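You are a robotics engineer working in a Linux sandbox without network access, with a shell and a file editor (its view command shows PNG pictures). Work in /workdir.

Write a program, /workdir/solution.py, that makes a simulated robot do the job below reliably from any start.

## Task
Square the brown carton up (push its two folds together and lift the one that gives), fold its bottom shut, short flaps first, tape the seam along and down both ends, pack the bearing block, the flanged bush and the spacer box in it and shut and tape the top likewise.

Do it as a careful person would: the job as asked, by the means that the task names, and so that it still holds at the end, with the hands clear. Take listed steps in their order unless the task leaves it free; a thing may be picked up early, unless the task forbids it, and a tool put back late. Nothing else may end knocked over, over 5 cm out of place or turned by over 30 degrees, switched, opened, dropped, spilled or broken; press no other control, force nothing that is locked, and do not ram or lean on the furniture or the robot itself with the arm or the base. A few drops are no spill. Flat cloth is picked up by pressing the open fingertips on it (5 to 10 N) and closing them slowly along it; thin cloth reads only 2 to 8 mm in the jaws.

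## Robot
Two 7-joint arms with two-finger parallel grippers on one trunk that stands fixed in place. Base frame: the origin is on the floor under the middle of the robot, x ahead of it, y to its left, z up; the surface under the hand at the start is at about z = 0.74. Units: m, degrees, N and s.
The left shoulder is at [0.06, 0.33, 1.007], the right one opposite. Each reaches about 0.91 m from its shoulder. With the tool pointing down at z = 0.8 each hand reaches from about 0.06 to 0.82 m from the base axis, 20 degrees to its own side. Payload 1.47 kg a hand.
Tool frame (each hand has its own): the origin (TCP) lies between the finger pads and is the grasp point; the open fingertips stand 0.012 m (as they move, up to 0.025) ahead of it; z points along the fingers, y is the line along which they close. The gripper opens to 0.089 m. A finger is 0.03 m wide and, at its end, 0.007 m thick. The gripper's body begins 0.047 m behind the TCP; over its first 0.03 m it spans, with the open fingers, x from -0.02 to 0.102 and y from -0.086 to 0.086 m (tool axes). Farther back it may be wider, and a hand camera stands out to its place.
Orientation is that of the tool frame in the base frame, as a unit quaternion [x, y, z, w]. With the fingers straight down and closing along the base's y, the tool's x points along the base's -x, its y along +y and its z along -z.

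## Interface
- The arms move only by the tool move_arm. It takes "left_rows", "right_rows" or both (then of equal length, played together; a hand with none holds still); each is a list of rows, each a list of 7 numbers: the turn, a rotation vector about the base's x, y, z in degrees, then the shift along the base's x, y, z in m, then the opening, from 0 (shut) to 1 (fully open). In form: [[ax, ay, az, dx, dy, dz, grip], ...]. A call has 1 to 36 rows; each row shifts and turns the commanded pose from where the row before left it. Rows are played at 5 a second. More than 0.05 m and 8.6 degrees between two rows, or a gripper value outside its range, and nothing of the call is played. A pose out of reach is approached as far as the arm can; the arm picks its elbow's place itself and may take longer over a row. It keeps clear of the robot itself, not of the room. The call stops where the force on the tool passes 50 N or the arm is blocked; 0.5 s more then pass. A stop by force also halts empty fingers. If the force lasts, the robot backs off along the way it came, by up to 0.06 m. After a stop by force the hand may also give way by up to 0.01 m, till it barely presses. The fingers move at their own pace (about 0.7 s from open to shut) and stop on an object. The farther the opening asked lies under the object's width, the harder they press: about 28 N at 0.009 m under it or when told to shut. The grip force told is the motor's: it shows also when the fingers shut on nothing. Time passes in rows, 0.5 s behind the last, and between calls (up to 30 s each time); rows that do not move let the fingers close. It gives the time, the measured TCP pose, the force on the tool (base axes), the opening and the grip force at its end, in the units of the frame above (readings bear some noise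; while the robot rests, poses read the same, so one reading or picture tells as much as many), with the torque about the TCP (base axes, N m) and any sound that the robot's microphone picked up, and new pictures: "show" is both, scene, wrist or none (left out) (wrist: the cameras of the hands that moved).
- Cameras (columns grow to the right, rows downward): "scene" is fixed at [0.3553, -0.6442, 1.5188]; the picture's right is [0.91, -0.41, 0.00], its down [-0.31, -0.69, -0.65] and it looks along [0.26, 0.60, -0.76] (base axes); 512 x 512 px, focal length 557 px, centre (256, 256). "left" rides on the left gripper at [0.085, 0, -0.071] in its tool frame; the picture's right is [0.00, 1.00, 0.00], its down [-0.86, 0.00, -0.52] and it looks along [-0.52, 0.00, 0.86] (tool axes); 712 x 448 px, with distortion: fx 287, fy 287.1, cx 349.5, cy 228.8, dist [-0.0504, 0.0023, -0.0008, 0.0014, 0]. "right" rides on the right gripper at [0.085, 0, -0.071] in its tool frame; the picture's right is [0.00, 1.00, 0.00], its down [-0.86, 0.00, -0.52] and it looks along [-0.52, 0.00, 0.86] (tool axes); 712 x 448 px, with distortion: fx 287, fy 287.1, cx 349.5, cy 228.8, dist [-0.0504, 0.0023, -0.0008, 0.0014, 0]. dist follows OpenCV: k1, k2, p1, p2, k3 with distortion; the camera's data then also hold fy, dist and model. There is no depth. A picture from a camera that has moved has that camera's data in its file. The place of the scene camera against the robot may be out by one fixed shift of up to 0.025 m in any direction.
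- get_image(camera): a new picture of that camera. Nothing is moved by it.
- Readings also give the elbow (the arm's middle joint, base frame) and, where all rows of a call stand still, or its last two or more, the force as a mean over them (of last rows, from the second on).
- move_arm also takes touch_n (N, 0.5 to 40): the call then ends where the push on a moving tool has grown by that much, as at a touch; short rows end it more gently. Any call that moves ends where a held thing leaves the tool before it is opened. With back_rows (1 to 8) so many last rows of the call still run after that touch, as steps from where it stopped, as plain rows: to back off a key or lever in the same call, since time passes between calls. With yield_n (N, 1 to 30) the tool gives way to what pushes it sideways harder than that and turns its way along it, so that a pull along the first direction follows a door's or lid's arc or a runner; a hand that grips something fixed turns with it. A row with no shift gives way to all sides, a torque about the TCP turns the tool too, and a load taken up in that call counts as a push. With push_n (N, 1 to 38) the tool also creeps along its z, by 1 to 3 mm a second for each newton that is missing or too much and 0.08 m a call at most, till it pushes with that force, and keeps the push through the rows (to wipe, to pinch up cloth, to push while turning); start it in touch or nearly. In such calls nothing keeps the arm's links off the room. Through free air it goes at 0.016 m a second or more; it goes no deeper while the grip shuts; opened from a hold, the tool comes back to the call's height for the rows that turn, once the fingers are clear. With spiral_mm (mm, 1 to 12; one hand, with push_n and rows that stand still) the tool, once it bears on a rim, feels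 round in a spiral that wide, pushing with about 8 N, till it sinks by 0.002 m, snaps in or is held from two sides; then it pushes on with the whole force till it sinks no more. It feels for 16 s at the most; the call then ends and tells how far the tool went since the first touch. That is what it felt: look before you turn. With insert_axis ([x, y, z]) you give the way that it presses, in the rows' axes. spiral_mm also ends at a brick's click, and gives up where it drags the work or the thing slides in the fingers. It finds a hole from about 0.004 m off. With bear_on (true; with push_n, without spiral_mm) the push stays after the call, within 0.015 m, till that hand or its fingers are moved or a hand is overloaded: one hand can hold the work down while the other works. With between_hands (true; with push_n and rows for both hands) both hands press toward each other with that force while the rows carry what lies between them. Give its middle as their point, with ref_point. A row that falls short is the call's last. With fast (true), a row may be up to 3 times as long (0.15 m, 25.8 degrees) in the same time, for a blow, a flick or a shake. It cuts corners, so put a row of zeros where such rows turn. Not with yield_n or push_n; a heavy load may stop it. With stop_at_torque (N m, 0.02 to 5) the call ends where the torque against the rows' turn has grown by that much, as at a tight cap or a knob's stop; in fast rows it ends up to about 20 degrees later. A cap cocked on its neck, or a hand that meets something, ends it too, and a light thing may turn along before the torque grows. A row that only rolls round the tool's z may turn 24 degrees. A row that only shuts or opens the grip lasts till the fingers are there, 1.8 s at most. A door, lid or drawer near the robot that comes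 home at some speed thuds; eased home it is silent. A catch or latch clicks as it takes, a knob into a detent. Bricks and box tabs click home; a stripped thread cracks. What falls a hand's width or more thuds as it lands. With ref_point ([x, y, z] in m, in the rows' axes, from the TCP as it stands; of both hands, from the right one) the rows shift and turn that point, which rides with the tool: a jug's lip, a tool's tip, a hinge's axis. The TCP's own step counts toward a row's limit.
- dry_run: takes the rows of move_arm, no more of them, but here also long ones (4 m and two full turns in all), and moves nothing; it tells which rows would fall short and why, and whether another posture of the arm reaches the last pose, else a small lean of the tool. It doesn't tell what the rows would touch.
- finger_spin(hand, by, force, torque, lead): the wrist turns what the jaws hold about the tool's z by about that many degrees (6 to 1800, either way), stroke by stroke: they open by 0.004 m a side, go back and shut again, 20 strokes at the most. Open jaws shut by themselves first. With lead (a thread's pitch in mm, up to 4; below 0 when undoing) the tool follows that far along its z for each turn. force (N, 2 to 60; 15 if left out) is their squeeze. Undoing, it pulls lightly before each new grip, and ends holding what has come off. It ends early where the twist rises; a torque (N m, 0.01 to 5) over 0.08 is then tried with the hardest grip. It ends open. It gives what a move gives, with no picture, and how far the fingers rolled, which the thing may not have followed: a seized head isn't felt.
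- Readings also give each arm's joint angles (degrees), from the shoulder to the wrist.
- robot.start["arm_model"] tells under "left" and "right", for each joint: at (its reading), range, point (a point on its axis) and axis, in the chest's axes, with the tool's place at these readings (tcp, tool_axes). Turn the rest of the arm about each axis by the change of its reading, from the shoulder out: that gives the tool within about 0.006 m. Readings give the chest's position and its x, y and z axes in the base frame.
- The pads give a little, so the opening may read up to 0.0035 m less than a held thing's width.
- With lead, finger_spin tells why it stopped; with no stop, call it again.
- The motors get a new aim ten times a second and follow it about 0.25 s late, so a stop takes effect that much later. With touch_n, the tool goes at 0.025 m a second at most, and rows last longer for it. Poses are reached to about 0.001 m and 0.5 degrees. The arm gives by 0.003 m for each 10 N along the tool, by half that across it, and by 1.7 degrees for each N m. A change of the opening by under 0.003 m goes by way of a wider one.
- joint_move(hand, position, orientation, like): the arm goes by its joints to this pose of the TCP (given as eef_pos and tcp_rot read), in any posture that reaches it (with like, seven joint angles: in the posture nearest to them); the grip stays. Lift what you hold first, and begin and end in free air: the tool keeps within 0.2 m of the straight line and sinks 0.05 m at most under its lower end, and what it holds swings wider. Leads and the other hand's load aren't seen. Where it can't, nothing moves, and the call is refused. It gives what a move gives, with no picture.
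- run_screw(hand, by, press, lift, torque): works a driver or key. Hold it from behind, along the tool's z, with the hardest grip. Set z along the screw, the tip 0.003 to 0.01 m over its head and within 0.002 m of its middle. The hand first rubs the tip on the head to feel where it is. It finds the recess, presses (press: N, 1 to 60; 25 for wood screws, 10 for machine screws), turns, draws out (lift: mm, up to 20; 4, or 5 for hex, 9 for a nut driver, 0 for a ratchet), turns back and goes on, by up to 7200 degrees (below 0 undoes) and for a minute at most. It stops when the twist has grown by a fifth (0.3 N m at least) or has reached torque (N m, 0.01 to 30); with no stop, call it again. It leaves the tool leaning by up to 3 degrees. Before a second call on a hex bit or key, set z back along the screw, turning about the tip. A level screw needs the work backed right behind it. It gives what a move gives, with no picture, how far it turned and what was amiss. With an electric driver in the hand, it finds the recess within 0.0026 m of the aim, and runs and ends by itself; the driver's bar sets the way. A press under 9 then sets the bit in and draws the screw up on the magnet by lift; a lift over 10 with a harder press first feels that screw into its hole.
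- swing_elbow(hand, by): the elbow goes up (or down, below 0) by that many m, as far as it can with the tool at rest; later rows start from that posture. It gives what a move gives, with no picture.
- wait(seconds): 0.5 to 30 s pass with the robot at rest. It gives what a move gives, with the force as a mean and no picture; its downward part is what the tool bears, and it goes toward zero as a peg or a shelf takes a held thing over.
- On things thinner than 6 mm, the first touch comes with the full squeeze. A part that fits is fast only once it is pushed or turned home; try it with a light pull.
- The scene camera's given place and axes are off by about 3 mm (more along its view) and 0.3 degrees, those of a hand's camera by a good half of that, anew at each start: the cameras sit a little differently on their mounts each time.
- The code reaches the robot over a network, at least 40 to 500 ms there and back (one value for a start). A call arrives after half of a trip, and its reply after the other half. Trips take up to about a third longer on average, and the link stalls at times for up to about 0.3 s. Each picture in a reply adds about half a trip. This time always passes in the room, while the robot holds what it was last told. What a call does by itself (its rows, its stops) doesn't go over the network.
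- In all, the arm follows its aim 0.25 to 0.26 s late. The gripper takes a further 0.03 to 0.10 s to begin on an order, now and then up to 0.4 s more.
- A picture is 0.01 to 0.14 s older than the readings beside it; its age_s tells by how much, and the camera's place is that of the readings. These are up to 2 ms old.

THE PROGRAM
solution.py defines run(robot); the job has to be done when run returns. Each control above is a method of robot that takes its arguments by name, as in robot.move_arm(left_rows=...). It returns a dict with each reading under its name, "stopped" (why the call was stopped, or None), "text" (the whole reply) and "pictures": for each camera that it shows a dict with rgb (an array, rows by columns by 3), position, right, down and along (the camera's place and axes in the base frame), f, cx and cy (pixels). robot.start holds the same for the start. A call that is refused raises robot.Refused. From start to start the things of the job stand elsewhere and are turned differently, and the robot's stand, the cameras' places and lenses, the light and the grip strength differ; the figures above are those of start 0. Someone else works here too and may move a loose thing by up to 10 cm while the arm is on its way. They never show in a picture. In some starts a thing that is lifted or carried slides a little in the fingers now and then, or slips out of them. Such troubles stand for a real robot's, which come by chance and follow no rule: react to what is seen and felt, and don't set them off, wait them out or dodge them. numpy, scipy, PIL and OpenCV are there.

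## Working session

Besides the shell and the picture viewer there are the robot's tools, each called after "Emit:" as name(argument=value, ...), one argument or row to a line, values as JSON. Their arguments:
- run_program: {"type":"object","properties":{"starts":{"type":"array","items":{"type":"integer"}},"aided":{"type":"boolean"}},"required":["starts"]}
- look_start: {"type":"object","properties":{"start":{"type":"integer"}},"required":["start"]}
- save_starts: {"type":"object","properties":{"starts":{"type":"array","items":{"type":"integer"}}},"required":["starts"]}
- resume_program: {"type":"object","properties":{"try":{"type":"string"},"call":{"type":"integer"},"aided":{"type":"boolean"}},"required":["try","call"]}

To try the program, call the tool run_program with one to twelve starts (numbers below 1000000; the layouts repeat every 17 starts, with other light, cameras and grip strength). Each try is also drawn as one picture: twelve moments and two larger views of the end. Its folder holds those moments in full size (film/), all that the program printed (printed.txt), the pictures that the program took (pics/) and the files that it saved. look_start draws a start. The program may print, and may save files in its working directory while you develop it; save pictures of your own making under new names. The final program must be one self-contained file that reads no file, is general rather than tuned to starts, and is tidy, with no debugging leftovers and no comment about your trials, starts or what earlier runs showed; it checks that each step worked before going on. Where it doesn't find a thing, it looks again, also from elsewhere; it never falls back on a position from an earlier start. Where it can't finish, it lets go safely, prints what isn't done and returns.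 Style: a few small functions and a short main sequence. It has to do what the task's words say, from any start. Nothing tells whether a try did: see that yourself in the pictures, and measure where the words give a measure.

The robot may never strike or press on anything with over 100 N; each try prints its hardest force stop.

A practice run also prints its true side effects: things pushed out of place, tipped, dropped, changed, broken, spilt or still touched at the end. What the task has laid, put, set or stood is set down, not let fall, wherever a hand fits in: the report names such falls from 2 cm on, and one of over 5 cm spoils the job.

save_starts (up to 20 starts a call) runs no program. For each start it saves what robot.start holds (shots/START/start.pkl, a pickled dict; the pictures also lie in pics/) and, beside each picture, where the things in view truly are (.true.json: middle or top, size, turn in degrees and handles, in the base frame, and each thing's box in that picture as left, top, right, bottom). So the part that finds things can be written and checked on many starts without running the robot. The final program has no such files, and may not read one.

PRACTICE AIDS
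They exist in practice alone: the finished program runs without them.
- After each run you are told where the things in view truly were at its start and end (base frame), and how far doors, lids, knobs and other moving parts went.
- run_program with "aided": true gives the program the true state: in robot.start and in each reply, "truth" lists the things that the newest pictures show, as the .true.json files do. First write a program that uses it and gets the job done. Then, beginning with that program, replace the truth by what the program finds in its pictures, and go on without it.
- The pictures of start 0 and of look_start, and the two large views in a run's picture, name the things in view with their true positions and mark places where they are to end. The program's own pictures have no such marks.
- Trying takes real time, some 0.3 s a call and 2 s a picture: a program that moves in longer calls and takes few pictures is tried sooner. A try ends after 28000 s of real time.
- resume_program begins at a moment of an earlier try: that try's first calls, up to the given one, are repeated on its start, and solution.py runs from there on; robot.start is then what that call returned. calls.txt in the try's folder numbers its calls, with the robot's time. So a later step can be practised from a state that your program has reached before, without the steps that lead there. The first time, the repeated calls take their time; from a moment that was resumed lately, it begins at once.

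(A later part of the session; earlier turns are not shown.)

```bash
cd /workdir/src && cat d_job.py
```

```text
# ---------------------------------------------------------------- the work place

# Each part's place along the carton's seam, the side of the hand's camera there
# and the lean of the tool, which keeps the gripper off the end walls.
PARTS = {"flanged bush": (0.0, -1, 13), "bearing block": (-0.058, 1, -20), "spacer box": (0.058, -1, -20)}


class Job:
    """The arms, the work place, and where and how each thing was last seen."""

    def __init__(self, robot):
        self.arms, self.seen, self.widths = Arms(robot), {}, {}
        self.work = self.carton = self.shape = self.gun_home = None

    def spot(self, views, name):
        found = find(views, name)
        if found:
            self.seen[name], self.widths[name] = found
        return bool(found)


def overview(side, x=0.5, y=0.25):
    return watching([x, side * y - 0.05, 1.2], [x + 0.06, side * y - 0.05, TABLE])


def locate(job, hand, name):
    """Looks for a thing from where the hand is, then from one high place after the other, last in the carton."""
    views = job.arms.look(hand)
    for place in (0.5, 0.3), (0.6, 0.45), (0.42, 0.5), (0.6, 0.2), (0.52, 0.1):
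        if job.spot(views[-1:], name):
            return
        job.arms.go(hand, overview(SIDE[hand], *place), grip=1)
        views += job.arms.look(hand)
    inside = [view.into(job.carton) for view in views[1:] if job.shape == OPEN]
    need(job.spot(views[-1:], name) or job.spot(inside, name), f"the {name} is not to be seen")


def survey(job):
    """Finds the things and chooses a work place clear of the table's edge, the leaflet and the gun."""
    for hand, side in SIDE.items():
        job.arms.reposture(hand, overview(side))
    views = job.arms.look(*SIDE)
    for name in THINGS:
        if not job.spot(views, name):
            locate(job, "left" if name in PARTS else "right", name)
    edge, foot = find_room(views)
    job.work = shift(min(foot - 0.19, max(0.56, edge + 0.125)), max(0.0, job.seen[GUN][1, 3] + 0.39), TABLE)


def see_carton(job, shape, expected):
    """Brings both hands up beside the work place and finds the carton, which must have this shape."""
    middle = job.work[:3, 3]
    for again, (x, y, z) in enumerate([(0, 0.27, 0.45), (0.05, 0.33, 0.49)]):
        rest = {hand: [watching(middle + [x, y * side, z], middle + [-0.04, 0, 0.08])] for hand, side in SIDE.items()}
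        job.arms.move(rest, grip=1)
        for hand in SIDE:
            job.arms.reposture(hand, *rest[hand])
        found = find_carton(job.arms.look(*SIDE), shape, expected, again or shape == FLAT)
        if found is not None:
            job.carton, job.shape = found, shape
            return
    raise Trouble("the carton does not look as it should")


def check_placed(job, shape, place):
    see_carton(job, shape, place)
    need(apart(job.carton, place) < 0.03 and abs(step(job.carton, place)[2]) < 7, "the carton did not follow the hand")


def pick(job, hand, name, grasp):
    """Grips a thing where a last look from just above finds it; grasp() gives the tool pose and the width."""
    arms, top = job.arms, job.arms.goal[hand][2, 3]
    for _ in range(6):
        hover = above(grasp()[0], 0.11)
        high = above(hover, max(0, top - hover[2, 3]) / 2)
        arms.go(hand, high, hover, grip=1)
        locate(job, hand, name)
        tool, width = grasp()
        if apart(arms.goal[hand], above(tool, 0.11)) < 0.025 and arms.take(hand, tool, width):
            return tool
        arms.go(hand, high)
    raise Trouble(f"the {name} could not be gripped")


def on_part(place, lean):
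    """The tool pose that grips a part low down, leaning along its length."""
    return place @ shift(z=0.019 + 0.012 * abs(sin(lean))) @ aim([sin(lean), 0, -cos(lean)], X) @ shift(z=-0.014)


def part_grasp(job, name, leans, quarters):
    """The easiest tool pose that grips a part, and the part's width there."""
    for spare, lean in product((0.03, 0.005), leans):
        grips = [(on_part(job.seen[name] @ turn(90 * k), lean), job.widths[name][k % 2]) for k in quarters]
        grips = [(tool, width) for tool, width in grips
                 if width < JAWS and in_reach(tool, spare) and in_reach(above(tool, 0.11), spare)]
        if grips:
            return min(grips, key=lambda grip: (grip[1], abs(wrist(grip[0])[3] + 15)))
    raise Trouble(f"the {name} is out of reach")


def handy(job, name, place):
    """Whether a part that lies there is out of the carton's way and can be gripped for packing."""
    x, y, _ = step(job.work, place)[3:]
    lifted = [above(on_part(place @ turn(yaw), PARTS[name][2]), 0.16) for yaw in (0, 180)]
    return x < 0.1 and y > 0.32 and any(map(in_reach, lifted))


def park(job, name):
    """Sets a part down on a free spot to the left of the work place."""
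    tool = pick(job, "left", name, lambda: part_grasp(job, name, (0, 15, 30, 45, 60), range(4)))
    place = job.seen[name]
    held = inv(place) @ tool

    def cost(spot):
        crowding = sum(max(0, 0.11 - apart(spot, job.seen[other])) for other in PARTS if other != name)
        fit = handy(job, name, shift(0.015) @ spot) and in_reach(above(spot @ held, 0.11))
        return apart(spot, place) + abs(step(spot, place)[2]) / 1000 + 20 * crowding + 10 * (not fit)

    spot = min((job.work @ shift(x, y) @ turn(heading(place) + yaw) for x in np.linspace(-0.06, 0.08, 8)
                for y in (0.36, 0.42, 0.48) for yaw in range(-90, 91, 30)), key=cost)
    job.arms.go("left", above(tool, 0.04), above(spot @ held, 0.04))
    job.arms.set_down("left", spot @ held)
    job.seen[name] = spot
    job.arms.go("left", above(spot @ held, 0.11))


def make_room(job):
    for name in sorted(PARTS, key=lambda name: -job.seen[name][1, 3]):
        if not handy(job, name, job.seen[name]):
            park(job, name)


# ---------------------------------------------------------------- erecting and turning the carton

def drag_flat(job):
    """Slides the flat carton to the work place under the open fingers."""
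    see_carton(job, FLAT, job.work)
    arms, flat = job.arms, job.carton
    press = shift(0, -0.085, 0.0205) @ aim(-UP, X)
    arms.go("right", above(flat @ press, 0.1), above(flat @ press, 0.012))
    arms.go("right", flat @ press, speed=0.03)
    arms.go("right", *[between(flat, job.work, share) @ press for share in np.linspace(0, 1, 12)], speed=0.06)
    arms.go("right", above(job.work @ press, 0.05))
    check_placed(job, FLAT, job.work)


def at_fold(side, y, z, lean):
    return fingertips(y, z, side * lean, -side, 0.6)


def squaring(side, angle):
    """The left hand bars the lower fold; the right one leads the other along its arc."""
    if side < 0:
        lean = np.interp(angle, [10, 90], [16, 0])
        return at_fold(side, 0.002 - LENGTH - 0.148 * cos(angle), BOARD + 0.148 * sin(angle), lean)
    lean = np.interp(angle, [20, 50, 110], [6, 18, 66])
    z = 0.03 * sin(lean) + np.interp(angle, [20, 40, 110], [-0.001, 0.001, 0.004])
    return at_fold(side, LENGTH + (BOARD * (1 - cos(angle)) - max(0, z - 0.007) * cos(angle)) / sin(angle), z, lean)


def locking(angle, off=0.0):
    """The left fingertips on the short bottom flap of the lying carton."""
    radius = np.interp(angle, [0, 90], [0.062, 0.047])
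    return (shift(-SHORT_WALL, LENGTH, 0.08) @ turn(angle) @ shift(-radius, BOARD + off + 0.005)
            @ turn(np.interp(angle, [0, 90], [5, 25]) - angle) @ aim([0, -sin(66), -cos(66)], -Y) @ shift(z=-0.0245))


def square_up(job):
    """Pushes the folds together, lifts the upper one and folds a short flap in to brace the carton."""
    arms, work, flat = job.arms, job.work, job.carton

    def beside(side, gap, height=0.0):
        y, z, lean = (LENGTH, 0.0015, 6) if side > 0 else (-0.245, 0.0075, 16)
        return at_fold(side, y + side * gap, z + height, lean)

    arms.both(lambda side, height: flat @ beside(side, 0.015, height), [0.1, 0.01], grip=0.6)
    arms.both(lambda side, gap: flat @ beside(side, gap), [0.015, 0], speed=0.03)
    arms.both(lambda side, share: between(flat, work, share) @ beside(side, 0), np.linspace(0, 1, 10), speed=0.05)
    pushing = [work @ at_fold(-1, y, z, 16) for y, z in ((-0.24, 0.014), (-0.235, 0.018), (-0.23, 0.02))]
    arms.go("right", *pushing, speed=0.015)
    arms.go("right", work @ squaring(-1, 15), speed=0.05)
    arms.both(lambda side, angle: work @ squaring(side, angle), [*range(15, 109, 3), *range(105, 89, -3)])
    arms.go("right", work @ shift(0, -0.003, -0.006) @ squaring(-1, 90), speed=0.03, settle=True)
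    need(arms.force("right")[2] > 6, "the carton did not rise")
    arms.go("left", shift(0, 0.03, 0.03) @ arms.goal["left"], work @ locking(0, 0.02), grip=0)
    arms.go("left", *[work @ locking(angle) for angle in range(0, 101, 4)], speed=0.05)
    arms.go("left", *[work @ locking(angle, 0.005) for angle in range(80, 0, -15)], work @ locking(0, 0.06))
    arms.go("right", shift(0, -0.01, 0.02) @ arms.goal["right"], speed=0.03)
    see_carton(job, LYING, work @ shift(0, -0.004, WIDTH + BOARD))


def carry(job, yaw, roll, shape, height):
    """Clamps the carton between the hands, rolls it about their line and stands it on the work place.

    With yaw 0 the hands are on its short walls, with 90 on its long ones; height is that of its middle at the end.
    """
    arms, start, end = job.arms, job.carton @ turn(-yaw), above(job.work, height)

    def clamp(side, share, gap, lift=0.0, start=start):
        return (above(between(start, end, share), lift) @ turn(roll * (share - 0.5), Y)
                @ fingertips(side * ((WIDTH if yaw else LENGTH) + gap), 0, side * 55, -side, 0.25))

    for hand, side in SIDE.items():
        arms.reposture(hand, clamp(side, 0, 0.13, 0.3, job.work), ELBOW_OUT)
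    arms.both(lambda side, lift: clamp(side, 0, 0.07, lift), [0.11], grip=0.25)
    need(not arms.both(lambda side, gap: clamp(side, 0, gap), [0.02], touch_n=10), "something is in the way")
    arms.both(lambda side, gap: clamp(side, 0, gap), [-0.0015], speed=0.03, settle=True)
    need((arms.force("left") - arms.force("right")) @ start[:3, 1] > 6, "the hands did not get hold of the carton")
    arms.both(lambda side, share: clamp(side, share, -0.0015, 0.025 + 0.035 * sin(2 * roll * share)),
              np.linspace(0, 1, 19), speed=0.1)
    arms.both(lambda side, gap: clamp(side, 1, gap), [-0.0015, -0.0015, 0.012], speed=0.03)
    arms.both(lambda side, lift: clamp(side, 1, 0.04 + lift / 2, lift), [0, 0.1])
    see_carton(job, shape, end @ turn(yaw))


def swivel(job, for_taping, aside=0.0):
    """Slides the standing carton round by a long flap, till its seam runs across or nearly ahead."""
    arms, start = job.arms, job.carton
    yaw = np.interp(job.work[0, 3], [0.48, 0.56], [58, 68]) if for_taping else 0
    end = job.work @ shift(0, -aside, start[2, 3] - TABLE) @ turn(yaw)
    pinch = shift(-WIDTH - BOARD / 2, 0, LONG_WALL + 0.065) @ aim(-UP, -Y)
    arms.go("right", above(start @ pinch, 0.06), grip=0.4)
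    need(not arms.go("right", start @ pinch, touch_n=8), "something is in the way")
    arms.go("right", grip=0)
    arms.go("right", *[between(start, end, share) @ pinch for share in np.linspace(0, 1, 18)])
    arms.go("right", grip=0.3)
    arms.go("right", above(end @ pinch, 0.07))
    check_placed(job, job.shape, end)


# ---------------------------------------------------------------- folding the flaps

def folding(angle, lean=25, lift=None):
    """Shut fingertips on the free edge of a flap that is folded in by angle, from its hinge."""
    slope = max(angle, 90 - lean)
    lift = np.interp(angle, [30, 60], [-0.004, 0]) if lift is None else lift
    return fingertips(BOARD * cos(angle) - FLAP * sin(angle) + 0.015 * sin(slope),
                      BOARD * sin(angle) + FLAP * cos(angle) - 0.015 * cos(slope) + lift, lean, 1, 0)


def crease(arms, hand, flap, end, start=0, away=0.1):
    """Folds a flap in from the angle start to the angle end and lets it spring back."""
    if not start:
        arms.go(hand, flap @ folding(0, lift=0.05), flap @ folding(0, lift=0.008), grip=0)
    arms.go(hand, *[flap @ folding(angle) for angle in range(start, 91, 6)], speed=0.06, settle=True)
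    need(arms.force(hand)[2] > 1, "a flap was not under the fingers")
    arms.go(hand, *[flap @ folding(angle) for angle in np.linspace(90, end, 5)], speed=0.06)
    arms.go(hand, *[flap @ folding(angle, lift=0) for angle in range(end, 35, -15)], flap @ folding(10, lift=0.05),
            flap @ shift(y=away) @ folding(0, lift=0.07))


def fold_short_flaps(job):
    for hand, yaw in ("left", 0), ("right", 180):
        crease(job.arms, hand, hinge(job.carton, yaw), 118)
    see_carton(job, HALF_SHUT, job.carton)


def fold_long_flaps(job):
    """The open left hand holds both short flaps down till the first long flap lies over them."""
    arms, carton = job.arms, job.carton
    first = hinge(carton, 90)

    def straddle(z, x=0.025):
        return carton @ shift(x, 0, z + 0.0126) @ aim(-UP, X)

    def leaning(angle):
        return first @ folding(angle, np.interp(angle, [0, 50, 80, 90], [30, 50, 50, 25]))

    arms.go("right", first @ folding(0, 30, 0.05), first @ folding(0, 30, 0.008), grip=0)
    arms.go("left", straddle(0.17), straddle(0.135), grip=1)
    need(not arms.go("left", straddle(0.0465), touch_n=15), "something is in the way")
    arms.go("right", *map(leaning, range(0, 81, 5)), speed=0.05)
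    arms.go("left", straddle(0.16), straddle(0.18, 0.125))
    arms.go("right", *map(leaning, range(82, 91, 2)))
    crease(arms, "right", first, 95, start=90)
    crease(arms, "left", hinge(carton, 270), 95, away=0.02)
    see_carton(job, FOLDED, carton)


# ---------------------------------------------------------------- taping

GUN_GRIP = shift(-0.092, -0.027, -0.022) @ aim([1, 0, -1], X)
ROLLER = shift(0.103, -0.0585, -0.024)
CORNER = 0.02


def on_seam(way):
    """The roller's middle, the carton's normal and the gun's tilt, this far along the tape's way."""
    slope = np.sign(way) * np.interp(abs(way), [LENGTH, LENGTH + CORNER], [0, 90])
    normal = np.array([0, sin(slope), cos(slope)])
    edge = [0, np.clip(way, -LENGTH, LENGTH), LONG_WALL - max(0, abs(way) - LENGTH - CORNER)]
    return edge + 0.0155 * normal, normal, np.interp(way, [0, LENGTH], [0, 52])


class Roller:
    """Runs the held gun's roller over the carton with an even push."""

    def __init__(self, arms, carton):
        self.arms, self.carton, self.grip = arms, carton, inv(ROLLER) @ GUN_GRIP
        self.way, self.offset, self.weight = -0.172, np.zeros(3), None
        self.ready = self.tool([0, -0.13, 0.085], 0)

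    def tool(self, middle, tilt):
        return self.carton @ pose(middle) @ aim(-X, [0, -sin(tilt), -cos(tilt)]) @ self.grip

    def begin(self):
        """Lowers the gun beside the end wall, weighs it and sees how it sits in the fingers."""
        self.arms.reposture("right", self.ready, CAMERA_UNDER)
        self.arms.go("right", self.tool([0, -0.125, 0], 0), settle=True)
        self.weight = self.arms.force("right")
        gun = gun_in_hand(*self.arms.look("right"), self.arms.at("right") @ inv(GUN_GRIP))
        self.grip = inv(gun @ ROLLER) @ self.arms.at("right")

    @staticmethod
    def push(way):
        return np.interp(way, [-0.127, -0.115, -0.1, -0.09, 0, 0.09, 0.1, 0.115, 0.127],
                         [5.4, 2.5, 2, 8, 8.5, 6.8, 2.5, 2.5, 5.6])

    def pressing(self, way, tilt=None):
        """The tool pose that gives the wanted push, seeing that the arm and the grip yield."""
        middle, normal, usual = on_seam(way)
        tilt = usual if tilt is None else tilt
        force = self.push(way) * normal - np.cross(normal, X)
        lever = middle - (inv(self.carton) @ self.tool(middle, tilt))[:3, 3]
        return self.tool(middle + self.offset - 0.00075 * force - 0.036 * np.cross(np.cross(lever, force), lever), tilt)

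    def roll(self, *stations):
        """Rolls on from station to station, setting the push right at each. Tells how often the tape ripped off."""
        ripped = self.arms.heard.count("rip")
        for way in stations:
            _, normal, tilt = on_seam(way)
            give = 0.00075 + 0.0014 * (normal @ [0, cos(tilt), -sin(tilt)]) ** 2
            for _ in range(8):
                ways = np.linspace(self.way, way, int((way - self.way) / 0.004) + 1)
                self.arms.go("right", *map(self.pressing, ways), speed=0.04, settle=True)
                self.way = way
                excess = (self.arms.force("right") - self.weight) @ self.carton[:3, :3] @ normal - self.push(way)
                self.offset += 0.8 * give * excess * normal
                if abs(excess) < 0.2 * self.push(way) - 0.4:
                    break
            else:
                raise Trouble("the roller does not bear on the carton")
        return self.arms.heard.count("rip") - ripped

    def cut(self):
        """Tips the blade into the tape and takes the gun away."""
        snapped = self.arms.heard.count("snap")
        for tilt in range(44, 29, -4):
            self.arms.go("right", self.pressing(self.way, tilt), speed=0.04)
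            if self.arms.heard.count("snap") > snapped:
                break
        self.arms.go("right", self.tool([0, 0.135, 0], tilt), self.tool([0, 0.14, 0.1], tilt), speed=0.08)
        return self.arms.heard.count("snap") > snapped


def on_edge(job):
    return job.widths[GUN][0] > 0.026


def lay_flat(job, tool):
    """Tips the held gun from its edge onto its side and lets go."""
    arms, edge = job.arms, job.seen[GUN] @ shift(y=0.029)
    arms.go("right", *[edge @ turn(-angle, X) @ inv(edge) @ tool for angle in range(10, 41, 10)], speed=0.02)
    del arms.loads["right"]
    arms.go("right", grip=0.6)
    arms.go("right", arms.goal["right"] @ shift(0, 0.015, -0.05), speed=0.02)


def take_gun(job):
    """Grips the gun by its handle and lifts it."""
    def grasp():
        place = job.seen[GUN]
        return on_part(place @ shift(0.01), 30) if on_edge(job) else place @ HUB @ GUN_GRIP, job.widths[GUN][0]

    tool = pick(job, "right", GUN, grasp)
    if on_edge(job):
        lay_flat(job, tool)
        raise Trouble("the tape gun stood on edge")
    job.gun_home = job.arms.loads["right"] = tool if job.gun_home is None else job.gun_home
    job.arms.go("right", above(tool, 0.22), speed=0.12)


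def bear_down(arms, tool, push):
    """Lowers the left hand from this pose till it pushes down with about that force."""
    for _ in range(5):
        arms.go("left", tool, speed=0.04, settle=True)
        missing = push - arms.force("left")[2]
        if abs(missing) < 2.5:
            return
        tool = above(tool, -np.clip(0.0006 * missing, -0.004, 0.004))
    raise Trouble("the flaps do not lie where they should")


def tape(job):
    """The left hand holds the long flaps shut, first ahead of the gun and then beside it."""
    arms, carton, roller = job.arms, job.carton, Roller(job.arms, job.carton)

    def ahead(height, grip, x=0.0):
        return carton @ shift(x) @ fingertips(0.08, LID + height, 30, 1, grip)

    def beside(height, x=0.063):
        return carton @ shift(y=-0.02) @ turn(-90) @ fingertips(x, LID + height, 35, 1, 1)

    arms.reposture("right", roller.ready, CAMERA_UNDER)
    arms.go("left", ahead(0.12, 1), ahead(0.06, 1), grip=1)
    arms.go("left", ahead(0, 1), speed=0.06)
    arms.go("left", ahead(-0.006, 0.5), speed=0.03, grip=0.5)
    bear_down(arms, ahead(-0.011, 0.5), 17)
    take_gun(job)
    arms.go("right", roller.ready)
    need(np.allclose(arms.reply["right_joint angles"], CAMERA_UNDER, atol=70), "the wrist has wound up")
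    roller.begin()
    up, along = roller.roll(-0.172, -0.155, -0.138, -0.127), roller.roll(-0.09, -0.07, -0.045, -0.02, 0)
    arms.go("left", ahead(0.02, 0.5), speed=0.04)
    arms.go("left", ahead(0.03, 1, 0.1), beside(0.03, 0.1), beside(0.01), grip=1)
    bear_down(arms, beside(-0.011), 16)
    onward, down = roller.roll(0, 0.025, 0.05, 0.07, 0.09), roller.roll(0.13, 0.15, 0.172)
    need(roller.cut() and up and along and onward and down, "the tape did not run off the roll all the way")
    arms.go("left", beside(0.08))
    job.shape = TAPED


def put_gun_back(job):
    if "right" not in job.arms.loads:
        take_gun(job)
    job.arms.go("right", above(job.gun_home, 0.3))
    job.arms.set_down("right", job.gun_home)
    job.arms.go("right", above(job.gun_home, 0.11))
    locate(job, "right", GUN)
    see_carton(job, TAPED, job.carton)
    job.gun_home = None


# ---------------------------------------------------------------- packing

def in_carton(job, name):
    x, y, _ = placed(inv(job.carton), job.seen[name][:3, 3])
    return abs(x) < WIDTH and abs(y) < LENGTH


def pack(job, name):
    """Sets a part down in its slot. To fetch one that has strayed, the carton is first slid aside."""
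    arms, (along, camera, lean) = job.arms, PARTS[name]

    def grasp():
        need(handy(job, name, job.seen[name]), f"the {name} has strayed")
        return part_grasp(job, name, [lean], (0, 2))

    if not in_carton(job, name):
        if not handy(job, name, job.seen[name]):
            swivel(job, False, aside=0.12)
            park(job, name)
            swivel(job, False)
        tool = pick(job, "left", name, grasp)
        slot = job.carton @ shift(0, along, 0.006 - LID) @ turn(90 * camera)
        inside = on_part(slot, lean)
        turned = pose(tool[:3, 3], inside[:3, :3])
        arms.go("left", above(tool, 0.04), above(turned, 0.06), above(turned, 0.21), above(inside, 0.21), speed=0.15)
        need(not arms.go("left", above(inside, 0.04), touch_n=8), "something is in the way")
        arms.set_down("left", inside, 0.04)
        job.seen[name] = slot
        arms.go("left", above(inside, 0.2))
        job.spot(arms.look("left"), name)
    see_carton(job, OPEN, job.carton)
    need(in_carton(job, name), f"the {name} is not in the carton")


# ---------------------------------------------------------------- the job

STEPS = [("find the things", survey),
         ("make room", make_room),
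         ("bring the carton to the work place", drag_flat),
         ("square it up", square_up),
         ("stand it bottom up", carry, 0, 90, BRACED, LONG_WALL + FLAP),
         ("fold the short bottom flaps", fold_short_flaps),
         ("turn it for taping", swivel, True),
         ("fold the long bottom flaps", fold_long_flaps),
         ("tape the bottom", tape),
         ("put the gun back", put_gun_back),
         ("set it straight", carry, 90, 0, TAPED, LONG_WALL + FLAP),
         ("tip it on its end", carry, 90, 90, ON_END, LENGTH + BOARD),
         ("stand it on its bottom", carry, 90, 90, OPEN, LID),
         ("turn it for packing", swivel, False),
         *[(f"pack the {name}", pack, name) for name in PARTS],
         ("fold the short top flaps", fold_short_flaps),
         ("turn it for taping again", swivel, True),
         ("fold the long top flaps", fold_long_flaps),
         ("tape the top", tape),
         ("put the gun back again", put_gun_back)]


def let_go(arms):
    """Puts back what the hands carry and lifts them clear."""
    for hand in "right", "left":
        with suppress(Trouble, arms.robot.Refused):
            arms.go(hand, grip=0 if hand in arms.loads else max(0.3, arms.grip[hand]))
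            arms.go(hand, above(arms.goal[hand], np.clip(1.1 - arms.goal[hand][2, 3], 0.05, 0.22)), speed=0.1)
            if hand in arms.loads:
                home = arms.loads[hand]
                arms.go(hand, above(home, 0.3))
                arms.reposture(hand, arms.goal[hand])
                arms.set_down(hand, home, 0.06)
                arms.go(hand, above(home, 0.2))


def attempt(job, do, *arguments):
    """Tries a step up to eight times, looking at the carton anew each time. Gives the trouble that remains."""
    for again in range(8):
        try:
            if again and job.shape:
                see_carton(job, job.shape, job.carton)
            do(job, *arguments)
            return None
        except (Trouble, job.arms.robot.Refused) as error:
            trouble = error
            let_go(job.arms)
            if job.arms.loads:
                break
    return trouble


def run(robot):
    job = Job(robot)
    for index, (_, *task) in enumerate(STEPS):
        trouble = attempt(job, *task)
        if trouble:
            print(f"Stopped: {trouble}. Not done:", "; ".join(name for name, *_ in STEPS[index:]))
            return
    print("The carton is packed, shut and taped.")
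```

Emit:
run_program(
  starts=[115],
)

```text
start 115: the program ran to its end; ended at 904 s after 433 calls; force stops 0; side effects: none; picture: runs/050_start115/film.png
truly, at the start (base frame, m): brown carton middle [0.635, -0.117, 0.742], turned -75.0 degrees; bearing block middle [0.688, 0.062, 0.753], turned 108.0 degrees; brown carton inside top [0.591, -0.129, 0.818], turned -75.0 degrees; flanged bush middle [0.778, 0.05, 0.755], turned 17.0 degrees; spacer box middle [0.584, 0.116, 0.755], turned -26.0 degrees; brown carton left bottom flap middle [0.546, -0.115, 0.748], turned to 0.0 degrees (shut 90.0, open 0.0); brown carton front bottom flap middle [0.549, -0.141, 0.742], turned to 0.0 degrees (shut 90.0, open 0.0); brown carton back bottom flap middle [0.588, -0.285, 0.751], turned to 0.0 degrees (shut 90.0, open 0.0); brown carton left wall middle [0.628, -0.093, 0.748], turned to 2.0 degrees (shut 90.0, open 0.0); brown carton back wall middle [0.674, -0.262, 0.751], turned to 178.0 degrees (shut 90.0, open 0.0); brown carton left top flap middle [0.71, -0.071, 0.748], turned to 0.0 degrees (shut 90.0, open 0.0); brown carton front top flap middle [0.72, -0.094, 0.742], turned to 0.0 degrees (shut 90.0, open 0.0)
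truly, at the end (base frame, m): brown carton middle [0.534, -0.075, 0.792], turned 158.0 degrees; brown carton front top flap middle [0.549, -0.04, 0.843], turned to 90.2 degrees (shut 90.0, open 0.0); brown carton back top flap middle [0.576, 0.033, 0.843], turned to 90.2 degrees (shut 90.0, open 0.0); brown carton right top flap middle [0.504, 0.021, 0.839], turned to 89.9 degrees (shut 90.0, open 0.0); brown carton left top flap middle [0.621, -0.028, 0.839], turned to 89.9 degrees (shut 90.0, open 0.0); brown carton back wall middle [0.59, 0.068, 0.792], turned to 91.0 degrees (shut 90.0, open 0.0); brown carton right wall middle [0.468, 0.035, 0.792], turned to 89.0 degrees (shut 90.0, open 0.0); brown carton left wall middle [0.657, -0.042, 0.792], turned to 89.0 degrees (shut 90.0, open 0.0)
truly, parts that move: brown carton left bottom flap turns from 90 (shut) to 0 (open) degrees: 0 at the start, 0 to 116.5 on the way, 89.7 at the end; brown carton front bottom flap turns from 90 (shut) to 0 (open) degrees: 0 at the start, -1.5 to 90.3 on the way, 90 at the end; brown carton back bottom flap turns from 90 (shut) to 0 (open) degrees: 0 at the start, -1.2 to 90.3 on the way, 90 at the end; brown carton left wall turns from 90 (shut) to 0 (open) degrees: 2 at the start, 2 to 111.4 on the way, 89 at the end; brown carton back wall turns from 90 (shut) to 0 (open) degrees: 178 at the start, 68.6 to 178 on the way, 91 at the end; brown carton left top flap turns from 90 (shut) to 0 (open) degrees: 0 at the start, 0 to 112.4 on the way, 89.9 at the end; brown carton front top flap turns from 90 (shut) to 0 (open) degrees: 0 at the start, -1 to 90.3 on the way, 90.2 at the end; brown carton back top flap turns from 90 (shut) to 0 (open) degrees: 0 at the start, -0.5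 to 90.3 on the way, 90.2 at the end
The carton is packed, shut and taped.
```

View /workdir/runs/050_start115/film.png

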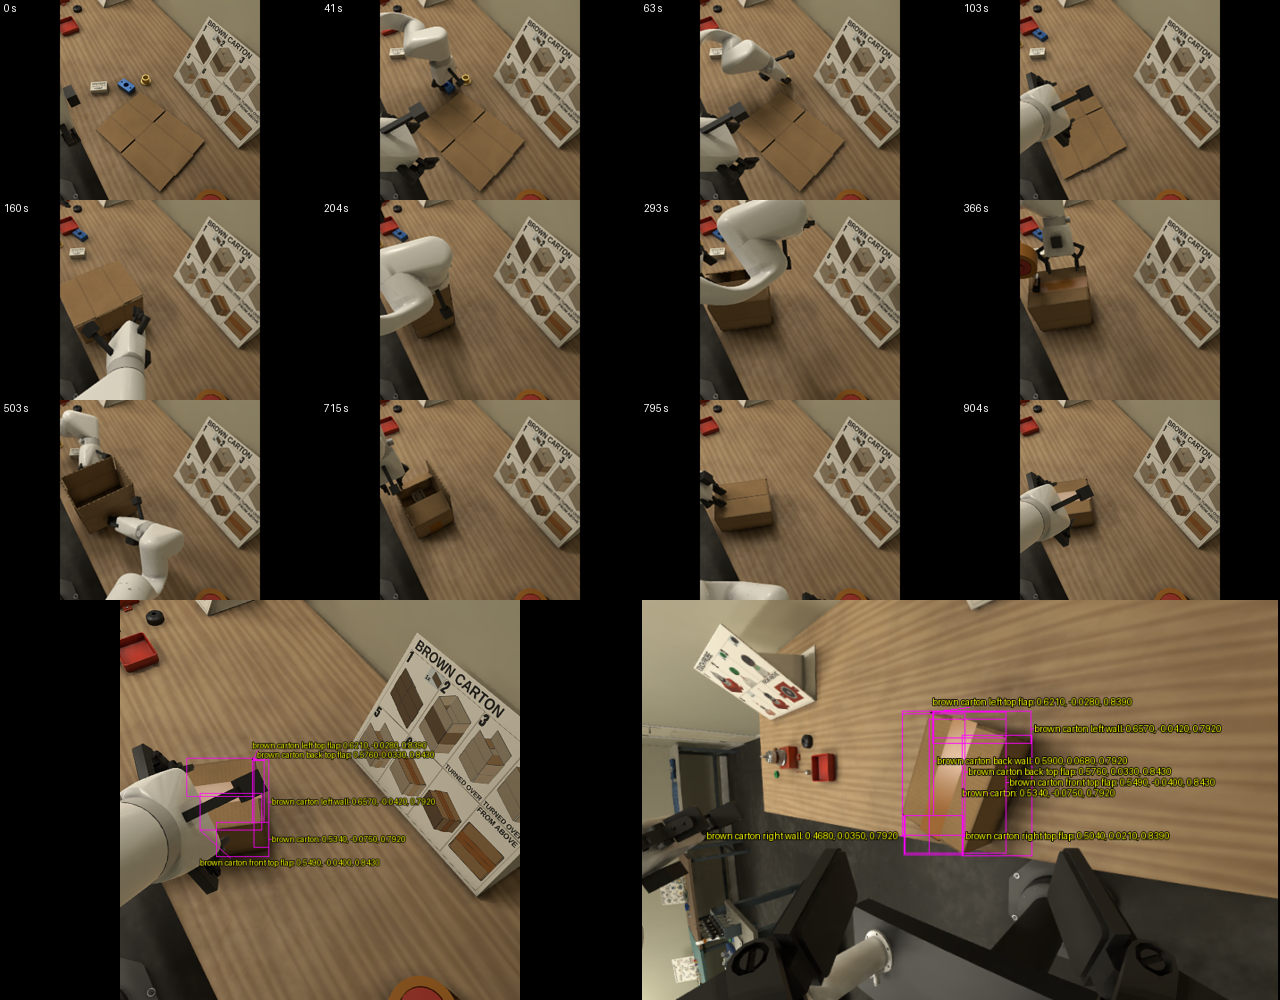

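```bash
cd /workdir && ls runs/050_start115 runs/050_start115/film; cat dev/mont.py; cat dev/slips.py; cat dev/sm.sh
```

```text
runs/050_start115:
calls.txt
film
film.png
pics
printed.txt
solution.py

runs/050_start115/film:
00_0s.png
01_41s.png
02_63s.png
03_103s.png
04_160s.png
05_204s.png
06_293s.png
07_366s.png
08_503s.png
09_715s.png
10_795s.png
11_904s.png
#!/usr/bin/env python3
"""mont.py cols width files... -> v/a.png"""
import sys,os
from PIL import Image, ImageDraw
nc=int(sys.argv[1]); w=int(sys.argv[2]); fs=sys.argv[3:]
ims=[]
for f in fs:
    crop=None
    if '@' in f: f,c=f.split('@'); crop=tuple(int(x) for x in c.split(','))
    im=Image.open(f).convert('RGB')
    if crop: im=im.crop(crop)
    ims.append((im,f))
h=int(w*min(im.height/im.width for im,_ in ims))
nr=(len(ims)+nc-1)//nc
M=Image.new('RGB',(w*nc,h*nr))
for k,(im,f) in enumerate(ims):
    s=min(w/im.width,h/im.height)
    im=im.resize((int(im.width*s),int(im.height*s)),Image.LANCZOS)
    d=ImageDraw.Draw(im); p=f.split('/'); d.text((3,3),(p[-3][4:]+' ' if len(p)>2 else '')+p[-1][:-4],fill=(0,255,255))
    M.paste(im,((k%nc)*w,(k//nc)*h))
M.save('/workdir/v/a.png')
import glob,re,sys
for d in sorted(glob.glob('/workdir/runs/*_start*')):
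    n=int(d.split('/')[-1][:3])
    if n<int(sys.argv[1]): continue
    try: L=open(d+'/log.txt').read().split('\n')
    except: continue
    ev=[];cur=None;name=None;force=None
    for l in L:
        m=re.match(r'  see \d+ (\w+ \w+)',l)
        if m: name=m[1].split()[1]
        m=re.match(r'(\d+) t=(\d+) \w+ (\S+)',l)
        if not m: continue
        t=int(m[2]); h='r' if name=='gun' else 'l'
        w=re.search(r'\|%s p=\[([^\]]*)\][^|]*w=([\d.]+)/([\d.]+)'%h,l)
        if not w: continue
        if cur is None and 'pick' in m[3] and float(w[3])>15 and float(w[2])>15: cur=(name,t); force=w[3]
        elif cur and 'held thing left' in l and float(w[2])<15:
            ev.append(f'{cur[0]}!{t-cur[1]}@{w[1].split(",")[2]}'); cur=None
        elif cur and float(w[3])<5: ev.append(f'{cur[0]}:{t-cur[1]}'); cur=None
    if any('!' in e for e in ev) or len(sys.argv)>2: print(d.split('/')[-1],force,' '.join(ev))
#!/bin/bash
# sm.sh RUN : flags and scores of each try
for d in /workdir/runs/$1*; do f=$d/log.txt
echo "== $(basename $d) $(grep -o 'work ([^)]*)' $f) minscore $(grep '  carton' $f | grep -o 'score [0-9.]*' | sort | head -2 | cut -c7- | xargs) rips $(grep rolled $f | awk '{print $4}' | xargs) $(grep -h inhand $f | sed 's/\] \[.*\]/]/' | xargs) LIM $(grep -c LIM $f)"
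grep -h "ERR\|FORCE\|SOUND\| STOP$\|vis None\|plan n/a" $f | sed 's/ J=[^ ]*//g; s/ move_//' | cut -c1-${2:-230} | head -${3:-6}
done
```

Emit:
run_program(
  starts=[200,201,202,203,204,205,206,207,208,209,210,211],
)

```text
start 200: the program ran to its end; ended at 1025 s after 472 calls; force stops 0; side effects: none; picture: runs/051_start200/film.png
truly, at the start (base frame, m): brown carton middle [0.635, -0.117, 0.742], turned -75.0 degrees; bearing block middle [0.688, 0.062, 0.753], turned 108.0 degrees; brown carton inside top [0.591, -0.129, 0.818], turned -75.0 degrees; flanged bush middle [0.778, 0.05, 0.755], turned 17.0 degrees; spacer box middle [0.584, 0.116, 0.755], turned -26.0 degrees; brown carton left bottom flap middle [0.546, -0.115, 0.748], turned to 0.0 degrees (shut 90.0, open 0.0); brown carton front bottom flap middle [0.549, -0.141, 0.742], turned to 0.0 degrees (shut 90.0, open 0.0); brown carton back bottom flap middle [0.588, -0.285, 0.751], turned to 0.0 degrees (shut 90.0, open 0.0); brown carton right bottom flap middle [0.599, -0.308, 0.744], turned to -0.0 degrees (shut 90.0, open 0.0); brown carton left wall middle [0.628, -0.093, 0.748], turned to 2.0 degrees (shut 90.0, open 0.0); brown carton back wall middle [0.674, -0.262, 0.751], turned to 178.0 degrees (shut 90.0, open 0.0); brown carton right wall middle [0.681, -0.286, 0.744], turned to 2.0 degrees (shut 90.0, open 0.0); brown carton left top flap middle [0.71, -0.071, 0.748], turned to 0.0 degrees (shut 90.0, open 0.0); brown carton front top flap middle [0.72, -0.094, 0.742], turned to 0.0 degrees (shut 90.0, open 0.0); brown carton back top flap middle [0.76, -0.238, 0.751], turned to 0.0 degrees (shut 90.0, open 0.0)
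truly, at the end (base frame, m): brown carton middle [0.532, -0.077, 0.792], turned 157.0 degrees; brown carton front top flap middle [0.547, -0.041, 0.843], turned to 90.2 degrees (shut 90.0, open 0.0); brown carton back top flap middle [0.575, 0.031, 0.843], turned to 90.2 degrees (shut 90.0, open 0.0); brown carton right top flap middle [0.503, 0.019, 0.839], turned to 89.9 degrees (shut 90.0, open 0.0); brown carton left top flap middle [0.62, -0.03, 0.839], turned to 89.9 degrees (shut 90.0, open 0.0); brown carton back wall middle [0.59, 0.066, 0.792], turned to 90.7 degrees (shut 90.0, open 0.0); brown carton right wall middle [0.467, 0.034, 0.792], turned to 89.3 degrees (shut 90.0, open 0.0); brown carton left wall middle [0.655, -0.045, 0.792], turned to 89.3 degrees (shut 90.0, open 0.0)
truly, parts that move: brown carton left bottom flap turns from 90 (shut) to 0 (open) degrees: 0 at the start, 0 to 119 on the way, 89.7 at the end; brown carton front bottom flap turns from 90 (shut) to 0 (open) degrees: 0 at the start, -1.5 to 90.3 on the way, 90 at the end; brown carton back bottom flap turns from 90 (shut) to 0 (open) degrees: 0 at the start, -1.5 to 90.3 on the way, 90 at the end; brown carton right bottom flap turns from 90 (shut) to 0 (open) degrees: -0 at the start, -0 to 111.4 on the way, 89.7 at the end; brown carton left wall turns from 90 (shut) to 0 (open) degrees: 2 at the start, 2 to 111.1 on the way, 89.3 at the end; brown carton back wall turns from 90 (shut) to 0 (open) degrees: 178 at the start, 68.9 to 178 on the way, 90.7 at the end; brown carton right wall turns from 90 (shut) to 0 (open) degrees: 2 at the start, 2 to 111.1 on the way, 89.3 at the end; brown carton left top flap turns from 90 (shut) to 0 (open) degrees: 0 at the start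, 0 to 112.4 on the way, 89.9 at the end
The carton is packed, shut and taped.

start 201: the program ran to its end; ended at 1055 s after 441 calls; force stops 0; side effects: none; picture: runs/051_start201/film.png
truly, at the start (base frame, m): brown carton middle [0.557, -0.066, 0.742], turned -73.0 degrees; bearing block middle [0.399, 0.179, 0.753], turned 112.0 degrees; brown carton inside top [0.514, -0.078, 0.818], turned -73.0 degrees; flanged bush middle [0.575, 0.095, 0.755], turned 80.0 degrees; spacer box middle [0.542, 0.192, 0.755], turned -43.0 degrees; brown carton back bottom flap middle [0.515, -0.234, 0.751], turned to 0.0 degrees (shut 90.0, open 0.0); brown carton front bottom flap middle [0.472, -0.091, 0.742], turned to 0.0 degrees (shut 90.0, open 0.0); brown carton left bottom flap middle [0.469, -0.066, 0.748], turned to 0.0 degrees (shut 90.0, open 0.0); brown carton right bottom flap middle [0.525, -0.257, 0.744], turned to -0.0 degrees (shut 90.0, open 0.0); brown carton back wall middle [0.6, -0.209, 0.751], turned to 178.0 degrees (shut 90.0, open 0.0); brown carton left wall middle [0.55, -0.041, 0.748], turned to 2.0 degrees (shut 90.0, open 0.0); brown carton right wall middle [0.607, -0.234, 0.744], turned to 2.0 degrees (shut 90.0, open 0.0); brown carton left top flap middle [0.631, -0.017, 0.748], turned to 0.0 degrees (shut 90.0, open 0.0); brown carton back top flap middle [0.685, -0.184, 0.751], turned to 0.0 degrees (shut 90.0, open 0.0); brown carton front top flap middle [0.642, -0.04, 0.742], turned to 0.0 degrees (shut 90.0, open 0.0)
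truly, at the end (base frame, m): brown carton middle [0.535, -0.074, 0.792], turned 158.0 degrees; brown carton front top flap middle [0.549, -0.038, 0.843], turned to 90.2 degrees (shut 90.0, open 0.0); brown carton back top flap middle [0.576, 0.034, 0.843], turned to 90.2 degrees (shut 90.0, open 0.0); brown carton right top flap middle [0.504, 0.023, 0.839], turned to 89.9 degrees (shut 90.0, open 0.0); brown carton left top flap middle [0.621, -0.027, 0.839], turned to 89.9 degrees (shut 90.0, open 0.0); brown carton back wall middle [0.59, 0.07, 0.792], turned to 91.1 degrees (shut 90.0, open 0.0); brown carton right wall middle [0.468, 0.036, 0.792], turned to 88.9 degrees (shut 90.0, open 0.0); brown carton left wall middle [0.657, -0.04, 0.792], turned to 88.9 degrees (shut 90.0, open 0.0)
truly, parts that move: brown carton back bottom flap turns from 90 (shut) to 0 (open) degrees: 0 at the start, -1.5 to 90.3 on the way, 90 at the end; brown carton front bottom flap turns from 90 (shut) to 0 (open) degrees: 0 at the start, -1.5 to 90.3 on the way, 90 at the end; brown carton left bottom flap turns from 90 (shut) to 0 (open) degrees: 0 at the start, 0 to 116.1 on the way, 89.7 at the end; brown carton right bottom flap turns from 90 (shut) to 0 (open) degrees: -0 at the start, -0 to 113 on the way, 89.7 at the end; brown carton back wall turns from 90 (shut) to 0 (open) degrees: 178 at the start, 69.3 to 178 on the way, 91.1 at the end; brown carton left wall turns from 90 (shut) to 0 (open) degrees: 2 at the start, 2 to 110.7 on the way, 88.9 at the end; brown carton right wall turns from 90 (shut) to 0 (open) degrees: 2 at the start, 2 to 110.7 on the way, 88.9 at the end; brown carton left top flap turns from 90 (shut) to 0 (open) degrees: 0 at the start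, 0 to 111.5 on the way, 89.9 at the end
The carton is packed, shut and taped.

start 202: the program ran to its end; ended at 1045 s after 461 calls; force stops 0; side effects: none; picture: runs/051_start202/film.png
truly, at the start (base frame, m): brown carton middle [0.446, -0.017, 0.742], turned -91.0 degrees; bearing block middle [0.451, 0.17, 0.753], turned -163.0 degrees; brown carton inside top [0.402, -0.016, 0.818], turned -91.0 degrees; flanged bush middle [0.58, 0.189, 0.755], turned -93.0 degrees; spacer box middle [0.65, 0.315, 0.755], turned 9.0 degrees; brown carton back wall middle [0.443, -0.167, 0.751], turned to 178.0 degrees (shut 90.0, open 0.0); brown carton left wall middle [0.447, 0.008, 0.748], turned to 2.0 degrees (shut 90.0, open 0.0); brown carton back top flap middle [0.532, -0.169, 0.751], turned to 0.0 degrees (shut 90.0, open 0.0); brown carton left top flap middle [0.532, 0.006, 0.748], turned to 0.0 degrees (shut 90.0, open 0.0); brown carton front top flap middle [0.535, -0.019, 0.742], turned to 0.0 degrees (shut 90.0, open 0.0); brown carton right wall middle [0.443, -0.192, 0.744], turned to 2.0 degrees (shut 90.0, open 0.0); brown carton back bottom flap middle [0.354, -0.165, 0.751], turned to 0.0 degrees (shut 90.0, open 0.0); brown carton left bottom flap middle [0.362, 0.009, 0.748], turned to 0.0 degrees (shut 90.0, open 0.0); brown carton front bottom flap middle [0.357, -0.016, 0.742], turned to 0.0 degrees (shut 90.0, open 0.0); brown carton right top flap middle [0.528, -0.194, 0.744], turned to -0.0 degrees (shut 90.0, open 0.0); brown carton right bottom flap middle [0.358, -0.191, 0.744], turned to -0.0 degrees (shut 90.0, open 0.0)
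truly, at the end (base frame, m): brown carton middle [0.457, -0.075, 0.792], turned 150.0 degrees; brown carton front top flap middle [0.476, -0.043, 0.843], turned to 90.2 degrees (shut 90.0, open 0.0); brown carton right top flap middle [0.44, 0.024, 0.839], turned to 89.9 degrees (shut 90.0, open 0.0); brown carton back top flap middle [0.513, 0.026, 0.843], turned to 90.2 degrees (shut 90.0, open 0.0); brown carton left top flap middle [0.549, -0.041, 0.839], turned to 89.9 degrees (shut 90.0, open 0.0); brown carton right wall middle [0.407, 0.043, 0.792], turned to 88.9 degrees (shut 90.0, open 0.0); brown carton back wall middle [0.533, 0.058, 0.792], turned to 91.1 degrees (shut 90.0, open 0.0); brown carton left wall middle [0.583, -0.06, 0.792], turned to 88.9 degrees (shut 90.0, open 0.0); red tape gun middle [0.551, -0.456, 0.769], turned 34.0 degrees
truly, parts that move: brown carton back wall turns from 90 (shut) to 0 (open) degrees: 178 at the start, 68.7 to 178 on the way, 91.1 at the end; brown carton left wall turns from 90 (shut) to 0 (open) degrees: 2 at the start, 2 to 111.3 on the way, 88.9 at the end; brown carton back top flap turns from 90 (shut) to 0 (open) degrees: 0 at the start, -0.3 to 90.3 on the way, 90.2 at the end; brown carton left top flap turns from 90 (shut) to 0 (open) degrees: 0 at the start, 0 to 112.4 on the way, 89.9 at the end; brown carton front top flap turns from 90 (shut) to 0 (open) degrees: 0 at the start, -0.6 to 90.3 on the way, 90.2 at the end; brown carton right wall turns from 90 (shut) to 0 (open) degrees: 2 at the start, 2 to 111.3 on the way, 88.9 at the end; brown carton back bottom flap turns from 90 (shut) to 0 (open) degrees: 0 at the start, -1.5 to 90.3 on the way, 90 at the end; brown carton left bottom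 flap turns from 90 (shut) to 0 (open) degrees: 0 at the start, 0 to 117.8 on the way, 89.7 at the end
The carton is packed, shut and taped.

start 203: the program ran to its end; ended at 965 s after 428 calls; force stops 0; side effects: none; picture: runs/051_start203/film.png
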